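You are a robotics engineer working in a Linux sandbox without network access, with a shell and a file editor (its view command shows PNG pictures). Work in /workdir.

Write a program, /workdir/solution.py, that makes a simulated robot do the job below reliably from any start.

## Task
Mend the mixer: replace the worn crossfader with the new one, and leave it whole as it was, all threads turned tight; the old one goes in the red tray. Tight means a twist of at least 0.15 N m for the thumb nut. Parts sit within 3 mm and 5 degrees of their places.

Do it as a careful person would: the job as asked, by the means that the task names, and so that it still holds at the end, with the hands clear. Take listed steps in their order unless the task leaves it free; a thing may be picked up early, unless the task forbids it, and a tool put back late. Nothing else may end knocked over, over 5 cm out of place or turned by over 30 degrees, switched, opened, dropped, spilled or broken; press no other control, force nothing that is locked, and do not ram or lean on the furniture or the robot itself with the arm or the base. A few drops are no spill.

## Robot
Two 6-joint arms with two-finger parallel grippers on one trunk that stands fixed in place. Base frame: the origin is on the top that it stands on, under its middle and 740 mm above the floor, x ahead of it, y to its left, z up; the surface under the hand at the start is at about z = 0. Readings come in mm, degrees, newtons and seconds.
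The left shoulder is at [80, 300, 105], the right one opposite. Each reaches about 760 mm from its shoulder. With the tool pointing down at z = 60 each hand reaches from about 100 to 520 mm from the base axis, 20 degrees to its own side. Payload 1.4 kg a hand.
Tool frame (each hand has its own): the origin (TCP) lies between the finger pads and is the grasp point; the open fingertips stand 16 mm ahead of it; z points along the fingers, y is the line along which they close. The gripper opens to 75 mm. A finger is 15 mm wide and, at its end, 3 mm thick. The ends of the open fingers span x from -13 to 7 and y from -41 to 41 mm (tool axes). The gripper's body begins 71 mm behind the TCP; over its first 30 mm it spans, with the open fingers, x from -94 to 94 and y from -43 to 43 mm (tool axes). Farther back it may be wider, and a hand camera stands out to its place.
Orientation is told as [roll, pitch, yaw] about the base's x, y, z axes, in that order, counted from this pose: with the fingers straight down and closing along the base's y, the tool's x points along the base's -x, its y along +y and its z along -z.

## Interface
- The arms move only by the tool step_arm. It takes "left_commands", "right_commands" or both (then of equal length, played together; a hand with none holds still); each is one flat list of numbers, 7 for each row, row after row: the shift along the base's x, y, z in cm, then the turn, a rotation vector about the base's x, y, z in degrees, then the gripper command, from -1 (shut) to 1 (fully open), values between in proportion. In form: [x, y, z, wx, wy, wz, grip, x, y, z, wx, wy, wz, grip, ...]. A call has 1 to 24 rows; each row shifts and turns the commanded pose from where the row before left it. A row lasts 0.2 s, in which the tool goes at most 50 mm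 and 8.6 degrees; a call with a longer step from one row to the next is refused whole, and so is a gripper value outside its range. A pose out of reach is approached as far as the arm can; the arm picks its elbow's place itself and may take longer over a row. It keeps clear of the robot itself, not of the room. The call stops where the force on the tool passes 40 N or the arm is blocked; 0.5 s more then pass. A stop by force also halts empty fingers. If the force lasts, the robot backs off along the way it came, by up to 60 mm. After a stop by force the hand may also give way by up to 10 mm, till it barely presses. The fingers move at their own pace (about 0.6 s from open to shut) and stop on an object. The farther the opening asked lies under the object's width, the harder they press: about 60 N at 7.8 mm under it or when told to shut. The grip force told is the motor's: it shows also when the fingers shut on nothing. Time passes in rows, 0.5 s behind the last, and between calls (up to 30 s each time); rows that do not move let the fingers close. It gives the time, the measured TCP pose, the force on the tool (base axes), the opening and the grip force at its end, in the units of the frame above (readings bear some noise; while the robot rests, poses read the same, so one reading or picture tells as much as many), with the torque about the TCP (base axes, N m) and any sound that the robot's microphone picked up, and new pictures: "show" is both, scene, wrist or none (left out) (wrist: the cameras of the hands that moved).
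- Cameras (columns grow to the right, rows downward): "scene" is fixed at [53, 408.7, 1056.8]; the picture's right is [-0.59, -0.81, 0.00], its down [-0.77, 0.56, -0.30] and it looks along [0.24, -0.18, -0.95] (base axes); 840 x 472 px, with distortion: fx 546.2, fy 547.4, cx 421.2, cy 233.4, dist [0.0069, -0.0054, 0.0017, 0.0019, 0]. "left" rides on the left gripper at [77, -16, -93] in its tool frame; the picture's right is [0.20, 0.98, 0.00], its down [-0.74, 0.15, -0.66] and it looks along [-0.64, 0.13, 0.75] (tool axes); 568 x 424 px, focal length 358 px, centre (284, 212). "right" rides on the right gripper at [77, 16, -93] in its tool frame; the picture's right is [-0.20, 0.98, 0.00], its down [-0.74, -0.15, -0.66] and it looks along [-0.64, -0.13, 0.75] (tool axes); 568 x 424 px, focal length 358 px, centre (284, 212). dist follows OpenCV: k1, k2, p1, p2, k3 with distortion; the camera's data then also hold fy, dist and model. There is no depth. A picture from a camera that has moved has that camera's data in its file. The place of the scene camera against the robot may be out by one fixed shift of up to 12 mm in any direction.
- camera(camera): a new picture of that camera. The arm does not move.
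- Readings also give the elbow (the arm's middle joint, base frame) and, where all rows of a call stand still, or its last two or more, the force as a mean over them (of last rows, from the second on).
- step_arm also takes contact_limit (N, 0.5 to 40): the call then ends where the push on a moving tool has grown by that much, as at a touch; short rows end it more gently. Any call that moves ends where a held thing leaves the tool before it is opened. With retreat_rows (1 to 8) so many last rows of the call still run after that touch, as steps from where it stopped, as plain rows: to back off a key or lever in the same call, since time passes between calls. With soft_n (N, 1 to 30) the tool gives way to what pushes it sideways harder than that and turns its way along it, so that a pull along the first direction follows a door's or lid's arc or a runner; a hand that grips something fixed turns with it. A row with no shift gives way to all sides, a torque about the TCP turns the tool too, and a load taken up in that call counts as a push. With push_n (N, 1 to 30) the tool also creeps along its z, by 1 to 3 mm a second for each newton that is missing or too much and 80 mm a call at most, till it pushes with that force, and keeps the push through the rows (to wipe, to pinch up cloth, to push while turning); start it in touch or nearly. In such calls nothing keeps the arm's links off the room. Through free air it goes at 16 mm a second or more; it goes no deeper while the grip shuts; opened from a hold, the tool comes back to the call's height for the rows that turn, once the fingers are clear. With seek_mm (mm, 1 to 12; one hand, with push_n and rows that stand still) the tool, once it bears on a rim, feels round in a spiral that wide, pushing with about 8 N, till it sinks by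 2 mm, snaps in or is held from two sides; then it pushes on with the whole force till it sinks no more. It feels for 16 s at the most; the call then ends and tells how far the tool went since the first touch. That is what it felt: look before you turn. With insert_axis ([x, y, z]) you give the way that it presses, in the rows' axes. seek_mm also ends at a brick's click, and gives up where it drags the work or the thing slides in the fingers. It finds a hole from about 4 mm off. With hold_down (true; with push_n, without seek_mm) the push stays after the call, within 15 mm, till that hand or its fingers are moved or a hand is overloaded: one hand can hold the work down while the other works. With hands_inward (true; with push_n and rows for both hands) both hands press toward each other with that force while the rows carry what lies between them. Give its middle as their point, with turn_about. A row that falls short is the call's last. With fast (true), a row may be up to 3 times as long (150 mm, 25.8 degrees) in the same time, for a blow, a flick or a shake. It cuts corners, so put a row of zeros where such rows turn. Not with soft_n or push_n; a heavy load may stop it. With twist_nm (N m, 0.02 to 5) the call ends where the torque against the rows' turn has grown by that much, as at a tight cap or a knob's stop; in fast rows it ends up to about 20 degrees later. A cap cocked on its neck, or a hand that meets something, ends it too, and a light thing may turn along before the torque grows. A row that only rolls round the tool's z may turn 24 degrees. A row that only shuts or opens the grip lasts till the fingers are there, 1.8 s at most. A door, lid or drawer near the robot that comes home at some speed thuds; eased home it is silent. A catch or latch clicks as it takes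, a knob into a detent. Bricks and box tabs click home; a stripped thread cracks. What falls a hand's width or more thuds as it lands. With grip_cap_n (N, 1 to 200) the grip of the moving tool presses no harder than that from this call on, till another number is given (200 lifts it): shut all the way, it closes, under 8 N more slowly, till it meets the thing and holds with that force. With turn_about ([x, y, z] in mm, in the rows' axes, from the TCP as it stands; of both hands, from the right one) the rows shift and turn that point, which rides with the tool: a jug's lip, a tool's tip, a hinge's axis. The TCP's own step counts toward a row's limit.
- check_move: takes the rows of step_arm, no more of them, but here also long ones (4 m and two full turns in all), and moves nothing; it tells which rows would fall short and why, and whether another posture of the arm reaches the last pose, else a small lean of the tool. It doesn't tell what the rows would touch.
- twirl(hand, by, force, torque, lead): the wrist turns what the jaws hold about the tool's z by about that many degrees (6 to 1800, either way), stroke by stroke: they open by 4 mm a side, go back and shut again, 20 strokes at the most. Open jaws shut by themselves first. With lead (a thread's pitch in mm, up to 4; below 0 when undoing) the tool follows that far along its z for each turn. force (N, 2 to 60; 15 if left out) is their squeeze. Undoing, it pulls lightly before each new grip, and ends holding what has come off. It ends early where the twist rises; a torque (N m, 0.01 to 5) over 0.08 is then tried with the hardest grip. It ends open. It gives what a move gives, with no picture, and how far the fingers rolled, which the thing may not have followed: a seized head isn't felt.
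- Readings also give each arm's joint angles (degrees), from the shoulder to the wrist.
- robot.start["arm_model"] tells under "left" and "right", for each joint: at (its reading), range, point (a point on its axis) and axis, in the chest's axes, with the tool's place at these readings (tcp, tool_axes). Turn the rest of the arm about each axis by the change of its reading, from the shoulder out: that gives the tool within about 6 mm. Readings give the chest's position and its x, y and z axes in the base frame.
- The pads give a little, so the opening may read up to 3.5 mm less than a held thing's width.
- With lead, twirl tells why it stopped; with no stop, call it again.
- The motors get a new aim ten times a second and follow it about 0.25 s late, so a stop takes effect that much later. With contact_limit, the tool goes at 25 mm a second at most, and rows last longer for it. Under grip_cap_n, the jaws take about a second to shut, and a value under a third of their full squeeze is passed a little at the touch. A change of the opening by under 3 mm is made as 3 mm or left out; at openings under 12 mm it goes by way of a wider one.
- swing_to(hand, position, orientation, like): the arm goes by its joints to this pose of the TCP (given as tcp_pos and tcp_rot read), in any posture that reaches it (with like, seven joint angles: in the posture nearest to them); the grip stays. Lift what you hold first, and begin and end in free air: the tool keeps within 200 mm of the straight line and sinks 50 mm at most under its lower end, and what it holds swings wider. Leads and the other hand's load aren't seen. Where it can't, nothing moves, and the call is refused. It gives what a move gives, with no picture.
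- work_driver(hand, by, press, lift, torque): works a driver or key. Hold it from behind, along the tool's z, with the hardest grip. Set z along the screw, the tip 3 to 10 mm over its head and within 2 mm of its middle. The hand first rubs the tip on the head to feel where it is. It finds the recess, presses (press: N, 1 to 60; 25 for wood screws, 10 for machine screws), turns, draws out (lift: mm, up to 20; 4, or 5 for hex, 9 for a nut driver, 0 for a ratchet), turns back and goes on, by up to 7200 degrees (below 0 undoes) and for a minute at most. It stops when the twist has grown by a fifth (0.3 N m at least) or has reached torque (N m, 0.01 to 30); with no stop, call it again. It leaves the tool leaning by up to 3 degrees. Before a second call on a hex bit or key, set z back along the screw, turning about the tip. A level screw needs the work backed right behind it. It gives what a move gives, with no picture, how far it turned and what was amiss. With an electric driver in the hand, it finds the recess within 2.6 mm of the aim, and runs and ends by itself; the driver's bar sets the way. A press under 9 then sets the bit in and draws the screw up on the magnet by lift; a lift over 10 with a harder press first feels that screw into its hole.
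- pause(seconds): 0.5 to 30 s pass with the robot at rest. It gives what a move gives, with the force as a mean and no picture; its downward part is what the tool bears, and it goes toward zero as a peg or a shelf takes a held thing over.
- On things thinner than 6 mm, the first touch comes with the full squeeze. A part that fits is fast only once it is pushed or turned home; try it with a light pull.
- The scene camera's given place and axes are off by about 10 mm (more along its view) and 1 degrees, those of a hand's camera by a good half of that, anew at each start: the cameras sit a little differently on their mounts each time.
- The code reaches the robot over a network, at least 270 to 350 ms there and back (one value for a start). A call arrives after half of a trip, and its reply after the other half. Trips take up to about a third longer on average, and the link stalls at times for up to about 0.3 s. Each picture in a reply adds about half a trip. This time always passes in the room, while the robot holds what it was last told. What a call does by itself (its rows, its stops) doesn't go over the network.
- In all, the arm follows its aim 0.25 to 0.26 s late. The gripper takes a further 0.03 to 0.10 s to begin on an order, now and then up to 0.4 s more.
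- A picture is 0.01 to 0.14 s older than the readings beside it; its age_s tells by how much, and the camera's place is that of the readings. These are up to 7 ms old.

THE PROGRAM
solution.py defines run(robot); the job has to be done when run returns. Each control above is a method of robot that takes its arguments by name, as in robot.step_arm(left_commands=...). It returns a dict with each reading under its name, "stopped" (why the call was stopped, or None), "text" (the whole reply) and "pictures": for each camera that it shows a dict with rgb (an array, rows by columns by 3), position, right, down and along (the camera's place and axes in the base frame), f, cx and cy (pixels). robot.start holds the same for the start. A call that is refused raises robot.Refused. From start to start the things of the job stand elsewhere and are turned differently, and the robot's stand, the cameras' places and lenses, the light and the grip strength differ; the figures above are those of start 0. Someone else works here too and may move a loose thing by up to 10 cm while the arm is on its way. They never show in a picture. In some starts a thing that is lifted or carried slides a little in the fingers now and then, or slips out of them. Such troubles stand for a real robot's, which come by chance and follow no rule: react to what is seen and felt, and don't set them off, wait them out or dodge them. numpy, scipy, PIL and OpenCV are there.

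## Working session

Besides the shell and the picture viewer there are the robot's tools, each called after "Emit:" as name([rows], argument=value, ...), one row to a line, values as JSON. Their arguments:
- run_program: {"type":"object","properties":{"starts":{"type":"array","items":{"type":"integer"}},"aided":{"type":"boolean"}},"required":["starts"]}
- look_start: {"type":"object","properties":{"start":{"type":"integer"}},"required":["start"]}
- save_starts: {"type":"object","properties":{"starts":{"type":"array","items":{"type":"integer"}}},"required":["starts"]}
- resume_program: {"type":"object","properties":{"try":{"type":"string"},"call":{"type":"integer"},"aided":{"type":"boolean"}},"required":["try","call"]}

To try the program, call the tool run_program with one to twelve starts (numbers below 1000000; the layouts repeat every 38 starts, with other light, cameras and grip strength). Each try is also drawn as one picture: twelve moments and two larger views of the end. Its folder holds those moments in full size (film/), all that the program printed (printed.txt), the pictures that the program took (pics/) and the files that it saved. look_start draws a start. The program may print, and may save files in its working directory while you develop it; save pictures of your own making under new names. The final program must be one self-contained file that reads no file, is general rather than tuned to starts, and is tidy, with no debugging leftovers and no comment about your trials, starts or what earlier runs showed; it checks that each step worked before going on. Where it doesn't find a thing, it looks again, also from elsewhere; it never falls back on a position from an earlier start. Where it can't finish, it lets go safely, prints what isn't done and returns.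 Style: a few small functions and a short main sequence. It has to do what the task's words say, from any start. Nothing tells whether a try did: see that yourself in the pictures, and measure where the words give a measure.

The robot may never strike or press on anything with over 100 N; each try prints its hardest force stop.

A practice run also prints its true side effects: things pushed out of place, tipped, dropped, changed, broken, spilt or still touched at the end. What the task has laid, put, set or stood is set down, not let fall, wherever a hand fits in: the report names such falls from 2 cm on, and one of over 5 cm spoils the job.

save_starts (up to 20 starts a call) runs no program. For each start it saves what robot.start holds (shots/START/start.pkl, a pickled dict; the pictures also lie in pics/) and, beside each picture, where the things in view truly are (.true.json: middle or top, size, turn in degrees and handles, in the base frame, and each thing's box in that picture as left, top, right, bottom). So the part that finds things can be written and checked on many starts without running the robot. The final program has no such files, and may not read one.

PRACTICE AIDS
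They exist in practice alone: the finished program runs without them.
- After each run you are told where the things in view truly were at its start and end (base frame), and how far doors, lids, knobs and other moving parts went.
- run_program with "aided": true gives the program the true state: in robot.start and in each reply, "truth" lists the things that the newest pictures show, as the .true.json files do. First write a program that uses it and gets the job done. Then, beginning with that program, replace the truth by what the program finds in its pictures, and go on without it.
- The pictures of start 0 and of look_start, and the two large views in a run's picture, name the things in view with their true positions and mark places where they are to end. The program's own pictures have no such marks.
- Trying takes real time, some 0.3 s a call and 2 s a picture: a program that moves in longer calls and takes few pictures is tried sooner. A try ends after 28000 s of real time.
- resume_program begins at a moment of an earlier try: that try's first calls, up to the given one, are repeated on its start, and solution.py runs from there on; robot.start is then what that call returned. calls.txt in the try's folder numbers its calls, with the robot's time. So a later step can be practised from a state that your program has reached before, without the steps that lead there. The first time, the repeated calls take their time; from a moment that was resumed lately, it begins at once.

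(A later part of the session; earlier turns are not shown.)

```bash
cd /workdir; ls; cat build.sh; wc -l src/* dev/*; cat src/10_geometry.py src/20_shapes.py
```

```text
build.sh
dev
pics
runs
shots
solution.py
src
start0
tmp
cd /workdir; cat src/*.py > solution.py; for t in "$@"; do cat dev/$t.py >> solution.py; done
   64 src/10_geometry.py
  128 src/20_shapes.py
  202 src/30_vision.py
  104 src/40_arm.py
   73 dev/arm0.py
    1 dev/b.sh
   31 dev/base.py
   22 dev/e1.py
   34 dev/e10.py
   40 dev/e11.py
   23 dev/e12.py
   39 dev/e13.py
   36 dev/e2.py
   17 dev/e3.py
   28 dev/e4.py
   16 dev/e5.py
   35 dev/e6.py
   19 dev/e7.py
   44 dev/e8.py
   14 dev/e9.py
   29 dev/kin.py
   54 dev/model0.py
   18 dev/t_survey.py
   65 dev/vis.py
   48 dev/x0.py
 1184 total
"""Replace the crossfader of a scratch mixer with one arm, guided by its hand camera.

Lengths are in mm and angles in degrees. Poses are 4 x 4 matrices in the frame of the arm's
readings. These are only good locally, so every part is measured again right where it is handled.
"""
from collections import Counter

import cv2
import numpy as np
from scipy.spatial.transform import Rotation

inv = np.linalg.inv
norm = np.linalg.norm


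class Trouble(Exception):
    """A step did not work out."""


# ---------------------------------------------------------------- poses

def pose(x=0.0, y=0.0, z=0.0, roll=0.0, pitch=0.0, yaw=0.0):
    matrix = np.eye(4)
    matrix[:3, :3] = Rotation.from_euler("xyz", [roll, pitch, yaw], degrees=True).as_matrix()
    matrix[:3, 3] = x, y, z
    return matrix


def to_pose(twist):
    """The pose for a shift and a rotation vector."""
    matrix = np.eye(4)
    matrix[:3, :3] = cv2.Rodrigues(np.radians(twist[3:]))[0]
    matrix[:3, 3] = twist[:3]
    return matrix


def to_twist(matrix):
    return np.r_[matrix[:3, 3], Rotation.from_matrix(matrix[:3, :3]).as_rotvec(degrees=True)]


def step_between(a, b):
    """Shift and turn, in the base's axes, that lead from one pose to another."""
    return np.r_[b[:3, 3] - a[:3, 3], to_twist(b @ inv(a))[3:]]


def stepped(a, step):
    b = to_pose(np.r_[0, 0, 0, step[3:]]) @ a
    b[:3, 3] = a[:3, 3] + step[:3]
    return b


def apply(matrix, points):
    return np.asarray(points, float) @ matrix[:3, :3].T + matrix[:3, 3]


def heading(matrix):
    return np.degrees(np.arctan2(matrix[1, 0], matrix[0, 0]))


def angle_between(a, b):
    return np.degrees(np.arccos(np.clip(a @ b, -1, 1)))


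DOWN = pose(pitch=180)


# ---------------------------------------------------------------- what the things look like

MAT, BOARD, RED, BLUE, BEIGE = (90, 135, 100), (30, 100, 55), (205, 45, 40), (60, 110, 205), (195, 185, 170)
BLACK, FINGER, PANEL, CASE, SLOT = (30, 30, 32), (40, 40, 40), (48, 48, 55), (50, 55, 60), (65, 63, 60)
DECK, SILVER, WHITE = (140, 140, 150), (190, 190, 198), (225, 225, 225)


class Shape:
    """Flat coloured faces, and thin dark lines printed on them."""

    def __init__(self, faces=(), lines=()):
        self.faces, self.lines = list(faces), list(lines)

    def __add__(self, other):
        return Shape(self.faces + other.faces, self.lines + other.lines)

    def at(self, place):
        faces = [(apply(place, corners), place[:3, :3] @ normal, colour) for corners, normal, colour in self.faces]
        return Shape(faces, [apply(place, line) for line in self.lines])

    def outline(self, eye):
        """The edges that part two colours as seen from this point, and which of them are lines."""
        edges = Counter()
        for corners, normal, colour in self.faces:
            if normal @ (eye - corners[0]) > 0:
                keys = list(map(tuple, corners.round(4).tolist()))
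                edges.update((min(a, b), max(a, b), colour) for a, b in zip(keys, keys[1:] + keys[:1]))
        ends = list(dict.fromkeys(key[:2] for key, count in edges.items() if count == 1))
        return np.array(ends + self.lines), np.arange(len(ends) + len(self.lines)) >= len(ends)


def face(corners, colour):
    """A face whose corners run anticlockwise as seen from outside."""
    corners = np.array(corners, float)
    normal = np.cross(corners, np.roll(corners, -1, 0)).sum(0)
    return Shape([(corners, normal / norm(normal), colour)])


def oblong(x, y, z, length, width):
    return np.array([(x + i * length / 2, y + j * width / 2, z) for i, j in ((-1, -1), (1, -1), (1, 1), (-1, 1))])


def circle(x, y, z, diameter, corners=20):
    angles = np.arange(corners) * 2 * np.pi / corners
    return np.c_[np.cos(angles), np.sin(angles), 0 * angles] * diameter / 2 + (x, y, z)


def walls(rings, colour):
    return total(face([low[k - 1], low[k], high[k], high[k - 1]], colour)
                 for low, high in zip(rings, rings[1:]) for k in range(len(low)))


def solid(rings, colour, top=None):
    """A body lofted through rings of corners, from the lowest up."""
    return walls(rings, colour) + face(rings[0][::-1], colour) + face(rings[-1], top or colour)


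def block(x, y, low, high, length, width, colour, top=None):
    return solid([oblong(x, y, z, length, width) for z in (low, high)], colour, top)


def peg(x, y, low, high, diameter, colour, top=None, corners=20):
    return solid([circle(x, y, z, diameter, corners) for z in (low, high)], colour, top)


def total(shapes):
    return sum(shapes, Shape())


def fingers(gap):
    """The fingers and the front of the gripper's body, in the tool's frame."""
    sections = ((-66, -78.4, 3.9, 25.2), (-52.4, -66.5, 3.2, 25.2), (-10.4, -29.7, 1.1, 7.5), (16, -6.5, -0.2, 2.75))
    shape = Shape()
    for side in (1, -1):
        rings = [np.array([(back, inner, z), (6.8, inner, z), (6.8, outer, z), (back, outer, z)])
                 for z, back, inner, outer in sections]
        shape += solid([((ring + (0, gap / 2, 0)) * (1, side, 1))[::side] for ring in rings], FINGER)
    return shape


def case_shape():
    """The bare mixer: x runs across it, y to its rear."""
    rim, well, floor = oblong(0, -75, 58, 220, 150), oblong(0, -107, 58, 124, 72), oblong(0, -107, 33.3, 124, 72)
    shape = walls([oblong(0, -75, 5, 220, 150), rim], CASE) + walls([rim, well], DECK) + walls([well, floor], CASE)
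    shape += face(floor, BOARD) + block(0, 75, 5, 59.7, 220.4, 150, CASE, PANEL)
    for side in (-1, 1):
        shape += face(oblong(side * 36, -38, 58.05, 3, 52), SLOT) + block(side * 44.25, -107, 34.5, 47, 3, 27.6, WHITE)
        shape += total(block(side * 38.05, y, 34.5, 47, 9.4, 3, WHITE) for y in (-119.3, -94.7))
        for k, colour in enumerate([SILVER] * 3 + [RED]):
            knob = [circle(side * 52.1, 35.5 + 31 * k, z, diameter, 12) for z, diameter in ((61, 15), (75.4, 10.8))]
            shape += solid(knob, PANEL, colour)
        for k, colour in enumerate([(30, 90, 40)] * 5 + [(110, 90, 20)] * 2 + [(110, 25, 25)] * 2):
            shape += face(oblong(side * 6.5, 30 + 10 * k, 59.8, 6.6, 5.9), colour)
    return shape


def plate_shape():
    shape = block(0, 0, 0, 3, 218, 147, SILVER) + face(oblong(0, -32, 3.05, 58, 5), SLOT)
    marks = np.arange(-4, 5) * 6.25
    shape += Shape(lines=[np.array([(x, -38, 3.05), (x, -48.5, 3.05)]) for x in marks])
    for side in (-1, 1):
        shape += block(side * 94.3, 27.6, 3, 19.9, 10.8, 63.7, BLACK)
        shape += face(oblong(side * 36, 36.8, 3.05, 5.1, 56), SLOT) + face(oblong(side * 85, -47, 3.05, 8, 8), SLOT)
        shape += Shape(lines=[np.array([(side * 36 + k * x, 36.85 + y, 3.05) for x in (5.5, 16.5)])
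                              for y in marks for k in (-1, 1)])
    return shape


def cap_shape(colour):
    return block(0, 0, 0.3, 17.8, 23.4, 13.4, colour) + face(oblong(0, 0, 18.1, 21.5, 2.5), WHITE)


def nut_shape():
    return peg(0, 0, 3, 16, 23.4, BLACK, corners=24)


def fader_shape(colour):
    body = block(0, 0, 0, 2, 83.6, 19.6, BOARD) + block(0, 0, 2, 21.7, 83.6, 19.6, colour)
    return body + face(oblong(0, 0, 21.75, 54, 3), SLOT) + block(0, 0, 21.7, 38, 7.8, 2, SILVER)


def tray_shape():
    return block(0, 0, 0, 25, 150, 110, RED)


PALM = block(-30, 0, -100, -66, 96, 110, FINGER)
```

```bash
cd /workdir; cat src/30_vision.py src/40_arm.py dev/t_survey.py dev/vis.py dev/kin.py
```

```text
# ---------------------------------------------------------------- fitting shapes to pictures

class View:
    """A picture with the pose of its camera."""

    def __init__(self, picture, camera=None):
        self.rgb = picture["rgb"].astype(np.float32)
        self.lens = np.array([picture["f"], picture.get("fy", picture["f"])])
        self.centre = np.array([picture["cx"], picture["cy"]]) - 0.5
        if picture.get("dist") is not None:
            matrix = np.eye(3)
            matrix[[0, 1], [0, 1]], matrix[:2, 2] = self.lens, self.centre
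            self.rgb = cv2.undistort(self.rgb, matrix, np.asarray(picture["dist"], float))
        self.size = np.array(self.rgb.shape[1::-1])
        self.smooth = cv2.GaussianBlur(self.rgb, (0, 0), 0.7)
        self.camera = camera_pose(picture) if camera is None else camera

    def project(self, points):
        """Pixels of points that are given in the camera's frame."""
        return points[..., :2] / np.maximum(points[..., 2:], 1) * self.lens + self.centre

    def pixels(self, points):
        return self.project(apply(inv(self.camera), points))

    def inside(self, pixels, margin=0):
        return ((pixels >= margin) & (pixels <= self.size - 1 - margin)).all(-1)

    def on_level(self, pixels, z):
        """Where the rays through these pixels meet a level plane."""
        flat = (np.asarray(pixels, float) - self.centre) / self.lens
        rays = np.concatenate([flat, np.ones_like(flat[..., :1])], -1) @ self.camera[:3, :3].T
        return self.camera[:3, 3] + rays * (z - self.camera[2, 3]) / np.minimum(rays[..., 2:], -1e-3)


def camera_pose(picture):
    matrix = np.eye(4)
    axes = np.column_stack([picture["right"], picture["down"], picture["along"]])
    matrix[:3, :3] = Rotation.from_matrix(axes).as_matrix()
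    matrix[:3, 3] = picture["position"]
    return matrix


def sample(image, pixels):
    grid = pixels.reshape(len(pixels), -1, 2).astype(np.float32)
    values = cv2.remap(image, grid, None, cv2.INTER_LINEAR, borderMode=cv2.BORDER_REPLICATE)
    return values.reshape(pixels.shape[:-1] + image.shape[2:])


def clip_near(corners, near=15):
    """The part of a polygon that lies in front of the camera."""
    if corners[:, 2].min() >= near:
        return corners
    kept = []
    for a, b in zip(corners, np.roll(corners, -1, 0)):
        if a[2] >= near:
            kept.append(a)
        if (a[2] >= near) != (b[2] >= near):
            kept.append(a + (b - a) * (near - a[2]) / (b[2] - a[2]))
    return np.array(kept)


def render(view, things):
    """Flat colours, inverse depth and the index of the thing seen, for (shape, pose) pairs."""
    width, height = view.size
    colours = np.full((height, width, 3), MAT, np.float32)
    nearness = np.zeros((height, width), np.float32)
    owner = np.full((height, width), -1, np.int8)
    us, vs = ((np.arange(n, dtype=np.float32) - c) / f for n, c, f in zip(view.size, view.centre, view.lens))
    for index, (shape, place) in enumerate(things):
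        local = inv(view.camera) @ place
        for corners, normal, colour in shape.faces:
            corners, normal = apply(local, corners), local[:3, :3] @ normal
            distance = normal @ corners[0]
            if distance > -0.1 or corners[:, 2].max() < 16:
                continue
            outline = view.project(clip_near(corners))
            u0, v0 = np.clip(outline.min(0), 0, view.size).astype(int)
            u1, v1 = np.clip(outline.max(0) + 2, 0, view.size).astype(int)
            if u0 >= u1 or v0 >= v1:
                continue
            mask = np.zeros((v1 - v0, u1 - u0), np.uint8)
            cv2.fillPoly(mask, [((outline - (u0, v0)) * 16).round().astype(np.int32)], 1, shift=4)
            a, b, c = normal / distance
            near = np.minimum(a * us[u0:u1] + b * vs[v0:v1, None] + c, 1 / max(corners[:, 2].min(), 15))
            box = np.s_[v0:v1, u0:u1]
            won = (mask > 0) & (near > nearness[box])
            colours[box][won], nearness[box][won], owner[box][won] = colour, near[won], index
    return colours, nearness, owner


class Edges:
    """Points on those edges of a shape that should show in a view, with the contrast across them."""

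    def __init__(self, view, shape, place, others=(), spacing=5):
        local = inv(view.camera) @ place
        self.ends, thin = shape.outline(inv(local)[:3, 3])
        spans = norm(np.diff(view.project(apply(local, self.ends)), axis=1)[:, 0], axis=1)
        counts = np.clip((spans / spacing).round(), 1, 70).astype(int)
        which = np.repeat(np.arange(len(counts)), counts)
        share = np.concatenate([(np.arange(n) + 0.5) / n for n in counts])[:, None]
        self.ends, self.thin, self.share = self.ends[which], thin[which], share
        self.points = self.ends[:, 0] * (1 - share) + self.ends[:, 1] * share
        self.contrast = np.zeros_like(self.points)
        seen, pixels, normals = self.projected(view, local)
        colours, nearness, owner = render(view, [(shape, place), *others])
        sides = pixels[:, None] + normals[:, None] * np.array([-2.2, 0, 2.2])[:, None]
        u, v = np.clip(sides.round(), 0, view.size - 1).astype(int).T
        depth = 1 / np.maximum(nearness[v, u], 1e-5)
        self.contrast = np.where(self.thin[:, None], colours[v[1], u[1]], colours[v[2], u[2]] - colours[v[0], u[0]])
        covered = (owner[v, u] > 0) & (depth < seen[:, 2] - 2)
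        strong = norm(self.contrast, axis=1) > np.where(self.thin, 150, 30)
        keep = (seen[:, 2] > 20) & view.inside(pixels, 3) & (depth[1] > seen[:, 2] * 0.98 - 1)
        keep &= ~covered.any(0) & (owner[v, u] == 0).any(0) & strong
        for name in ("ends", "thin", "share", "points", "contrast"):
            setattr(self, name, getattr(self, name)[keep])
        self.contrast /= norm(self.contrast, axis=1, keepdims=True)

    def projected(self, view, local):
        """The points in the camera's frame, their pixels and the edges' normals in the picture."""
        seen = apply(local, self.points)
        pixels = view.project(seen)
        along = view.project(seen + 0.01 * (self.ends[:, 1] - self.ends[:, 0]) @ local[:3, :3].T) - pixels
        along /= norm(along, axis=1, keepdims=True) + 1e-12
        return seen, pixels, along[:, ::-1] * (-1, 1)

    def match(self, view, pixels, normals, reach):
        """How far across each edge the picture shows it, and how clearly (0 to 1)."""
        offsets = np.arange(-reach - 2, reach + 2.1, 0.5)
        across = pixels[:, None] + normals[:, None] * offsets[:, None]
        along = normals[:, None, ::-1] * (1.5, -1.5)
        colour = sum(sample(view.smooth, across + k * along) for k in (-1, 0, 1)) / 3
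        profile = np.einsum("nkc,nc->nk", colour, self.contrast)
        rise = profile[:, 6:-2] - profile[:, 2:-6]
        dip = (profile[:, 8:] + profile[:, :-8] - 2 * profile[:, 4:-4]) * 0.7
        response = np.where(self.thin[:, None], dip, rise)
        offsets = offsets[4:-4]
        middle = response[:, 1:-1]
        peaks = (middle >= response[:, :-2]) & (middle > response[:, 2:]) & (middle > 0)
        best = (peaks * np.abs(middle) * np.exp(-0.5 * (offsets[1:-1] / reach) ** 2)).argmax(1)
        rows = np.arange(len(best))
        left, top, right = (response[rows, best + k] for k in (0, 1, 2))
        found = offsets[best + 1] + np.clip(0.25 * (right - left) / (2 * top - left - right + 1e-6), -0.5, 0.5)
        return found, peaks[rows, best] * top ** 2 / (top ** 2 + 12 ** 2)

    def best_shifts(self, view, local, reach, count):
        """The shifts in the picture at which the edges fit best, with their scores."""
        _, pixels, normals = self.projected(view, local)
        chosen = np.flatnonzero(~self.thin)
        chosen = chosen[::len(chosen) // 250 + 1]
        steps = np.arange(-reach, reach + 1, 2.0)
        shifts = np.stack(np.meshgrid(steps, steps), -1).reshape(-1, 2)
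        spots, across = pixels[chosen, None] + shifts, normals[chosen, None] * 2.5
        soft = cv2.GaussianBlur(view.rgb, (0, 0), 1.6)
        rise = np.einsum("nkc,nc->nk", sample(soft, spots + across) - sample(soft, spots - across), self.contrast[chosen])
        score = (rise / (np.abs(rise) + 25) * view.inside(spots)).mean(0).reshape(len(steps), -1)
        peaks = np.flatnonzero(score >= cv2.dilate(score, np.ones((5, 5))))
        return [(score.flat[k], shifts[k]) for k in peaks[np.argsort(-score.flat[peaks])[:count]]]


def refine(view, edges, place, guess, spread, reaches):
    """Least squares on the edges, held toward a guess; gives the pose and the share that fits."""
    for reach in reaches:
        local = inv(view.camera) @ place
        seen, pixels, normals = edges.projected(view, local)
        offsets, clarity = edges.match(view, pixels, normals, reach)
        clarity = clarity * view.inside(pixels, 2)
        pull = normals * view.lens / seen[:, 2:]
        pull = np.c_[pull, -(pull * seen[:, :2]).sum(1) / seen[:, 2]] @ local[:3, :3]
        jacobian = np.c_[pull, np.radians(np.cross(edges.points, pull))]
        drift, step = to_twist(inv(guess) @ place), np.zeros(6)
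        prior = 1 / np.square(spread)
        for scale in (reach / 2, reach / 3, reach / 4, reach / 4):
            weight = 0.5 * clarity / (1 + ((offsets - jacobian @ step) / scale) ** 2) ** 2
            weighted = jacobian.T * weight
            step = np.linalg.solve(weighted @ jacobian + np.diag(prior), weighted @ offsets - prior * drift)
        place = place @ to_pose(step)
    return place, np.mean(clarity * np.exp(-0.5 * ((offsets - jacobian @ step) / 0.9) ** 2))


def fit(view, shape, guess, spread, others=(), search=0, spacing=5):
    """The pose of a shape near a guess, and how well it fits (0 to 1).

    spread tells the guess's doubt along and about the shape's axes; search, in pixels, lets the
    shape be sought that far from where the guess shows it.
    """
    edges = Edges(view, shape, guess, others, spacing)
    if (~edges.thin).sum() < 8:
        return guess, 0.0
    local = inv(view.camera) @ guess
    middle = apply(local, edges.points).mean(0)
    shifts = [shift for _, shift in edges.best_shifts(view, local, search, 3)] if search else []
    trials = []
    for shift in [np.zeros(2), *shifts]:
        moved = pose(*(view.camera[:3, :3] @ np.r_[shift * middle[2] / view.lens, 0])) @ guess
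        trials.append(refine(view, edges, moved, guess, spread, (8, 8, 6, 6, 4, 4, 3) if search else (5, 4, 3)))
    place = max(trials, key=lambda trial: trial[1])[0]
    edges = Edges(view, shape, place, others, spacing)
    if len(edges.points) < 8:
        return guess, 0.0
    return refine(view, edges, place, guess, spread, (4, 3, 2.5, 2.5))


# ---------------------------------------------------------------- the arms

SHOULDER, UPPER_ARM, FOREARM, WRIST_LINK, HAND = (20, 0, 105), 264, 252.2, 75, (44, 0, 164)
SHAKE = np.array([-0.5, 0.5, -0.5, 1, -1, -1])
STILL = np.zeros(6)


class Arm:
    """An arm's reach, readings and moves. A posture lists its joints' angles from the base out."""

    def __init__(self, robot, side):
        self.robot, self.side, self.reply, self.opening = robot, side, robot.start, 75
        foot = np.add(robot.start["arm_model"][side]["point"][0], robot.start["chest position"])
        self.base = pose(*foot[:2])
        self.inward = -np.sign(foot[1])
        swing = sorted((173 * self.inward, -148 * self.inward))
        self.limits = np.array([swing, (-88, 118), (10, 161), (-74, 101.5), (-88, 88), (-118, 118)]).T
        self.mount = inv(self.tool) @ camera_pose(robot.start["pictures"][side])

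    def read(self, name):
        return self.reply[f"{self.side}_{name}"]

    @property
    def tool(self):
        return pose(*self.read("tcp_pos"), *self.read("tcp_rot")) @ DOWN

    def tool_at(self, posture):
        swing, shoulder, elbow, wrist, sway, roll = posture
        return (self.base @ pose(yaw=swing) @ pose(*SHOULDER, pitch=shoulder) @ pose(z=UPPER_ARM, pitch=elbow)
                @ pose(z=FOREARM, pitch=wrist) @ pose(z=WRIST_LINK, roll=sway) @ pose(yaw=roll) @ pose(*HAND))

    def posture(self, tools):
        wrists = inv(self.base) @ np.asarray(tools) @ inv(pose(*HAND))
        x, y, z = np.moveaxis(wrists[..., :3, 3], -1, 0)
        swing = np.arctan2(y, x)
        cos, sin = np.cos(swing)[..., None], np.sin(swing)[..., None]
        outward = cos * wrists[..., 0, :3] + sin * wrists[..., 1, :3]
        across = cos * wrists[..., 1, :3] - sin * wrists[..., 0, :3]
        pitch = np.arctan2(outward[..., 2], wrists[..., 2, 2]) % (2 * np.pi)
        far = np.hypot(x, y) - SHOULDER[0] - WRIST_LINK * np.sin(pitch)
        high = z - SHOULDER[2] - WRIST_LINK * np.cos(pitch)
        elbow = np.arccos(np.clip((far ** 2 + high ** 2 - UPPER_ARM ** 2 - FOREARM ** 2) / (2 * UPPER_ARM * FOREARM), -1, 1))
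        shoulder = np.arctan2(far, high) - np.arctan2(FOREARM * np.sin(elbow), UPPER_ARM + FOREARM * np.cos(elbow))
        sway, roll = np.arcsin(np.clip(-across[..., 2], -1, 1)), np.arctan2(across[..., 0], across[..., 1])
        return np.degrees(np.stack([swing, shoulder, elbow, pitch - shoulder - elbow, sway, roll], -1))

    def slack(self, tools):
        """How many degrees the joints have to spare at these poses; below 0 they are out of reach."""
        posture = self.posture(tools)
        return np.minimum(posture - self.limits[0], self.limits[1] - posture).min(-1)

    def play(self, steps, look=False, **options):
        """Runs steps of shift and turn; tells whether they ran to their end."""
        for first in range(0, len(steps), 24):
            rows = [np.r_[step[:3] / 10, step[3:], self.opening / 37.5 - 1] for step in steps[first:first + 24]]
            show = "wrist" if look and first + 24 >= len(steps) else "none"
            self.reply = self.robot.step_arm(**{f"{self.side}_commands": np.ravel(rows).tolist()}, show=show, **options)
            if self.reply["stopped"]:
                return False
        return True

    def follow(self, path, look=False, settle=False, pace=35):
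        """Moves through poses; settle ends with a fading shake, which takes the joints' friction out."""
        path = [self.tool, *path]
        steps = [row for a, b in zip(path, path[1:]) for row in split(step_between(a, b), pace)]
        if settle:
            shake = step_between(path[-1], self.tool_at(self.posture(path[-1]) + SHAKE))
            steps += [shake * change for change in np.diff(np.r_[0, np.linspace(1, 0, 9) * (-1) ** np.arange(9)])]
        if not self.play(steps + [STILL] * look, look):
            raise Trouble(self.reply["stopped"])

    def rise(self, height, pace=6):
        """Moves the aim up or down; tells how far the tool followed."""
        before = self.tool[2, 3]
        self.play(split(np.r_[0, 0, height, 0, 0, 0], pace))
        return self.tool[2, 3] - before

    def set_opening(self, opening, **options):
        self.opening = min(opening, 75)
        self.play([STILL], **options)

    def swept(self, start, goal):
        """The poses on the way from one pose to another when all joints turn evenly."""
        first, last = self.posture([start, goal])
        count = int(np.abs(last - first).max() / 5) + 2
        return [self.tool_at(posture) for posture in np.linspace(first, last, count)[1:]]

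    def lookout(self, swing):
        """A high pose close to the arm's foot, with the camera looking outward."""
        return self.base @ pose(yaw=swing) @ pose(120, 0, 150) @ DOWN

    def view(self):
        if self.side not in self.reply["pictures"]:
            self.play([STILL], look=True)
        view = View(self.reply["pictures"][self.side], self.tool @ self.mount)
        view.hand = (fingers(self.read("finger_gap")) + PALM, self.tool)
        return view


def split(step, pace):
    count = int(max(norm(step[:3]) / pace, norm(step[3:]) / 8)) + 1
    return [step / count] * count
import pickle
def run(robot):
    log=[robot.start]
    th={t['name']:t for t in robot.start['truth']}
    arms=[Arm(robot,s) for s in('left','right')]
    def sweep(a,swings):
        for s in swings:
            try: a.follow(a.swept(a.tool,a.lookout(s*a.inward)),look=True)
            except Trouble as e: print('BUMP',a.side,s,e)
            log.append(a.reply)
    for a in arms:
        a.follow(a.swept(a.tool,a.lookout(a.posture(a.tool)[0])))
        sweep(a,(0,40,80))
    for r in log: th.update({t['name']:t for t in r['truth']})
    m=th['scratch mixer']; c=apply(pose(*m['centre'],yaw=m['yaw']),[0,-90,0])
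    a=min(arms,key=lambda a:norm(c[:2]-a.base[:2,3]))
    sweep(a,(120,155,-38,-76,-114))
    pickle.dump(log,open('log.pkl','wb'))
import json, pickle, glob, os
import numpy as np, cv2
def load(*names):
    g={}
    for n in names: exec(open(f'/workdir/src/{n}').read(),g)
    return g
def pic(f):
    d=json.load(open(f[:-4]+'.json')); d['rgb']=cv2.imread(f)[:,:,::-1].copy(); return d
def overlay(G,view,items,s=2,box=None,gamma=.7,others=()):
    im=((view.rgb[:,:,::-1]/255).clip(0,1)**gamma*255).astype('u1')
    im=cv2.resize(im,None,fx=s,fy=s,interpolation=cv2.INTER_CUBIC)
    for k,(shape,place) in enumerate(items):
        e=G['Edges'](view,shape,place,[it for j,it in enumerate(items) if j!=k]+list(others),4)
        if not len(e.points): continue
        _,px,n=e.projected(view,np.linalg.inv(view.camera)@place)
        off,cl=e.match(view,px,n,3)
        for p,o,c in zip(px,off,cl):
            col=(0,255,0) if abs(o)<.8 and c>.3 else (0,255,255) if c>.3 else (0,0,255)
            cv2.circle(im,tuple((((p+.5)*s-.5)*16).round().astype(int)),16,col,-1,cv2.LINE_AA,4)
    if box: im=im[box[1]*s:box[3]*s,box[0]*s:box[2]*s]
    return im
from scipy.spatial import cKDTree
def verts(sh): return np.vstack([f[0] for f in sh.faces]+list(sh.lines))
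def bundle(G,build,P,obs,places,guesses,spread,reaches=(5,4,3,2.5,2.5),psig=3,fixed=(),verbose=True):
    """obs: (view,arg,key,others); build(P,arg)->Shape; places[key] pose"""
    names=[k for k in P if k not in fixed]; P0=dict(P); keys=list(places); n=len(names)
    for reach in reaches:
        N=n+6*len(keys); H=np.zeros((N,N)); g=np.zeros(N); cache={}; q=[]; rows=[]
        for view,arg,key,others in obs:
            if arg not in cache:
                sh=build(P,arg); V=verts(sh)
                dV=np.stack([(verts(build({**P,k:P[k]+.01},arg))-V)/.01 for k in names],-1)
                cache[arg]=(sh,cKDTree(V),dV)
            sh,tree,dV=cache[arg]; place=places[key]
            e=G['Edges'](view,sh,place,others,4)
            if len(e.points)<5: continue
            local=np.linalg.inv(view.camera)@place
            seen,px,nr=e.projected(view,local); off,cl=e.match(view,px,nr,reach)
            pull=nr*view.lens/seen[:,2:]; pull=np.c_[pull,-(pull*seen[:,:2]).sum(1)/seen[:,2]]@local[:3,:3]
            i0=tree.query(e.ends[:,0])[1]; i1=tree.query(e.ends[:,1])[1]
            dP=dV[i0]*(1-e.share[:,:,None])+dV[i1]*e.share[:,:,None]
            J=np.c_[np.einsum('nc,ncp->np',pull,dP),pull,np.radians(np.cross(e.points,pull))]
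            idx=np.r_[np.arange(n),n+6*keys.index(key)+np.arange(6)]
            rows.append((J,idx,off,cl)); q.append(np.mean(cl*np.exp(-.5*(off/.9)**2)))
        x=np.zeros(N)
        for scale in (reach/2,reach/3,reach/4):
            H=np.zeros((N,N)); g=np.zeros(N)
            for J,idx,off,cl in rows:
                w=.5*cl/(1+((off-J@x[idx])/scale)**2)**2
                H[np.ix_(idx,idx)]+=(J.T*w)@J; g[idx]+=(J.T*w)@off
            for i,k in enumerate(names): H[i,i]+=1/psig**2; g[i]-=(P[k]-P0[k])/psig**2
            for j,k in enumerate(keys):
                d=G['to_twist'](np.linalg.inv(guesses[k])@places[k]); ii=n+6*j+np.arange(6)
                H[ii,ii]+=1/np.square(spread); g[ii]-=d/np.square(spread)
            x=np.linalg.solve(H,g)
        for i,k in enumerate(names): P[k]+=x[i]
        for j,k in enumerate(keys): places[k]=places[k]@G['to_pose'](x[n+6*j:n+6*j+6])
        if verbose: print('reach',reach,'quality',np.mean(q).round(3))
    sd=np.sqrt(np.diag(np.linalg.inv(H)))[:n]
    if verbose: print(', '.join(f'{k}={P[k]:.2f}({s:.2f})' for k,s in zip(names,sd)))
    return P
def mount(side):
    s=1 if side=='left' else -1
    al=np.array([-.643,.133*s,.754]); al/=np.linalg.norm(al); ri=np.array([.2025*s,.979,0]); ri-=al*(ri@al); ri/=np.linalg.norm(ri)
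    T=np.eye(4); T[:3,:3]=np.array([ri,np.cross(al,ri),al]).T; T[:3,3]=[77.4,-16.2*s,-93.]; return T
import numpy as np, pickle, json
from scipy.spatial.transform import Rotation as Rot
def truth(i):
    th={}
    for c in ['scene','left','right']:
        for t in json.load(open(f'/workdir/shots/{i}/pics/000_{c}.true.json'))['things']:
            th.setdefault(t['name'],t)
    return th
def start(i): return pickle.load(open(f'/workdir/shots/{i}/start.pkl','rb'))
def fk(model,q):
    R=np.eye(3); t=np.zeros(3); J=[]
    for at,pt,ax,qi in zip(model['at'],model['point'],model['axis'],q):
        ax=np.array(ax); pt=np.array(pt)
        if not ax.any(): J.append((np.zeros(3),np.zeros(3))); continue
        ax=ax/np.linalg.norm(ax)
        J.append((R@pt+t+[0,0,105],R@ax))
        Ri=Rot.from_rotvec(ax*np.radians(qi-at)).as_matrix()
        t=t+R@(pt-Ri@pt); R=R@Ri
    return R@np.array(model['tcp'])+t+[0,0,105], R@np.array(model['tool_axes']).T, J
def ik(model,p,Rt,q0=None):
    q=np.array(model['at'] if q0 is None else q0,float); lo,hi=np.array(model['range']).T
    for it in range(100):
        pp,R,J=fk(model,q)
        e=np.r_[p-pp,Rot.from_matrix(Rt@R.T).as_rotvec()*200]
        if np.linalg.norm(e)<.05: break
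        A=np.array([np.r_[np.cross(a,pp-o),a*200] for o,a in J]).T
        dq=np.linalg.solve(A.T@A+np.eye(7)*50,A.T@e)
        q=np.clip(q+np.clip(np.degrees(dq),-20,20),lo,hi)
    return q,np.linalg.norm(e)
```

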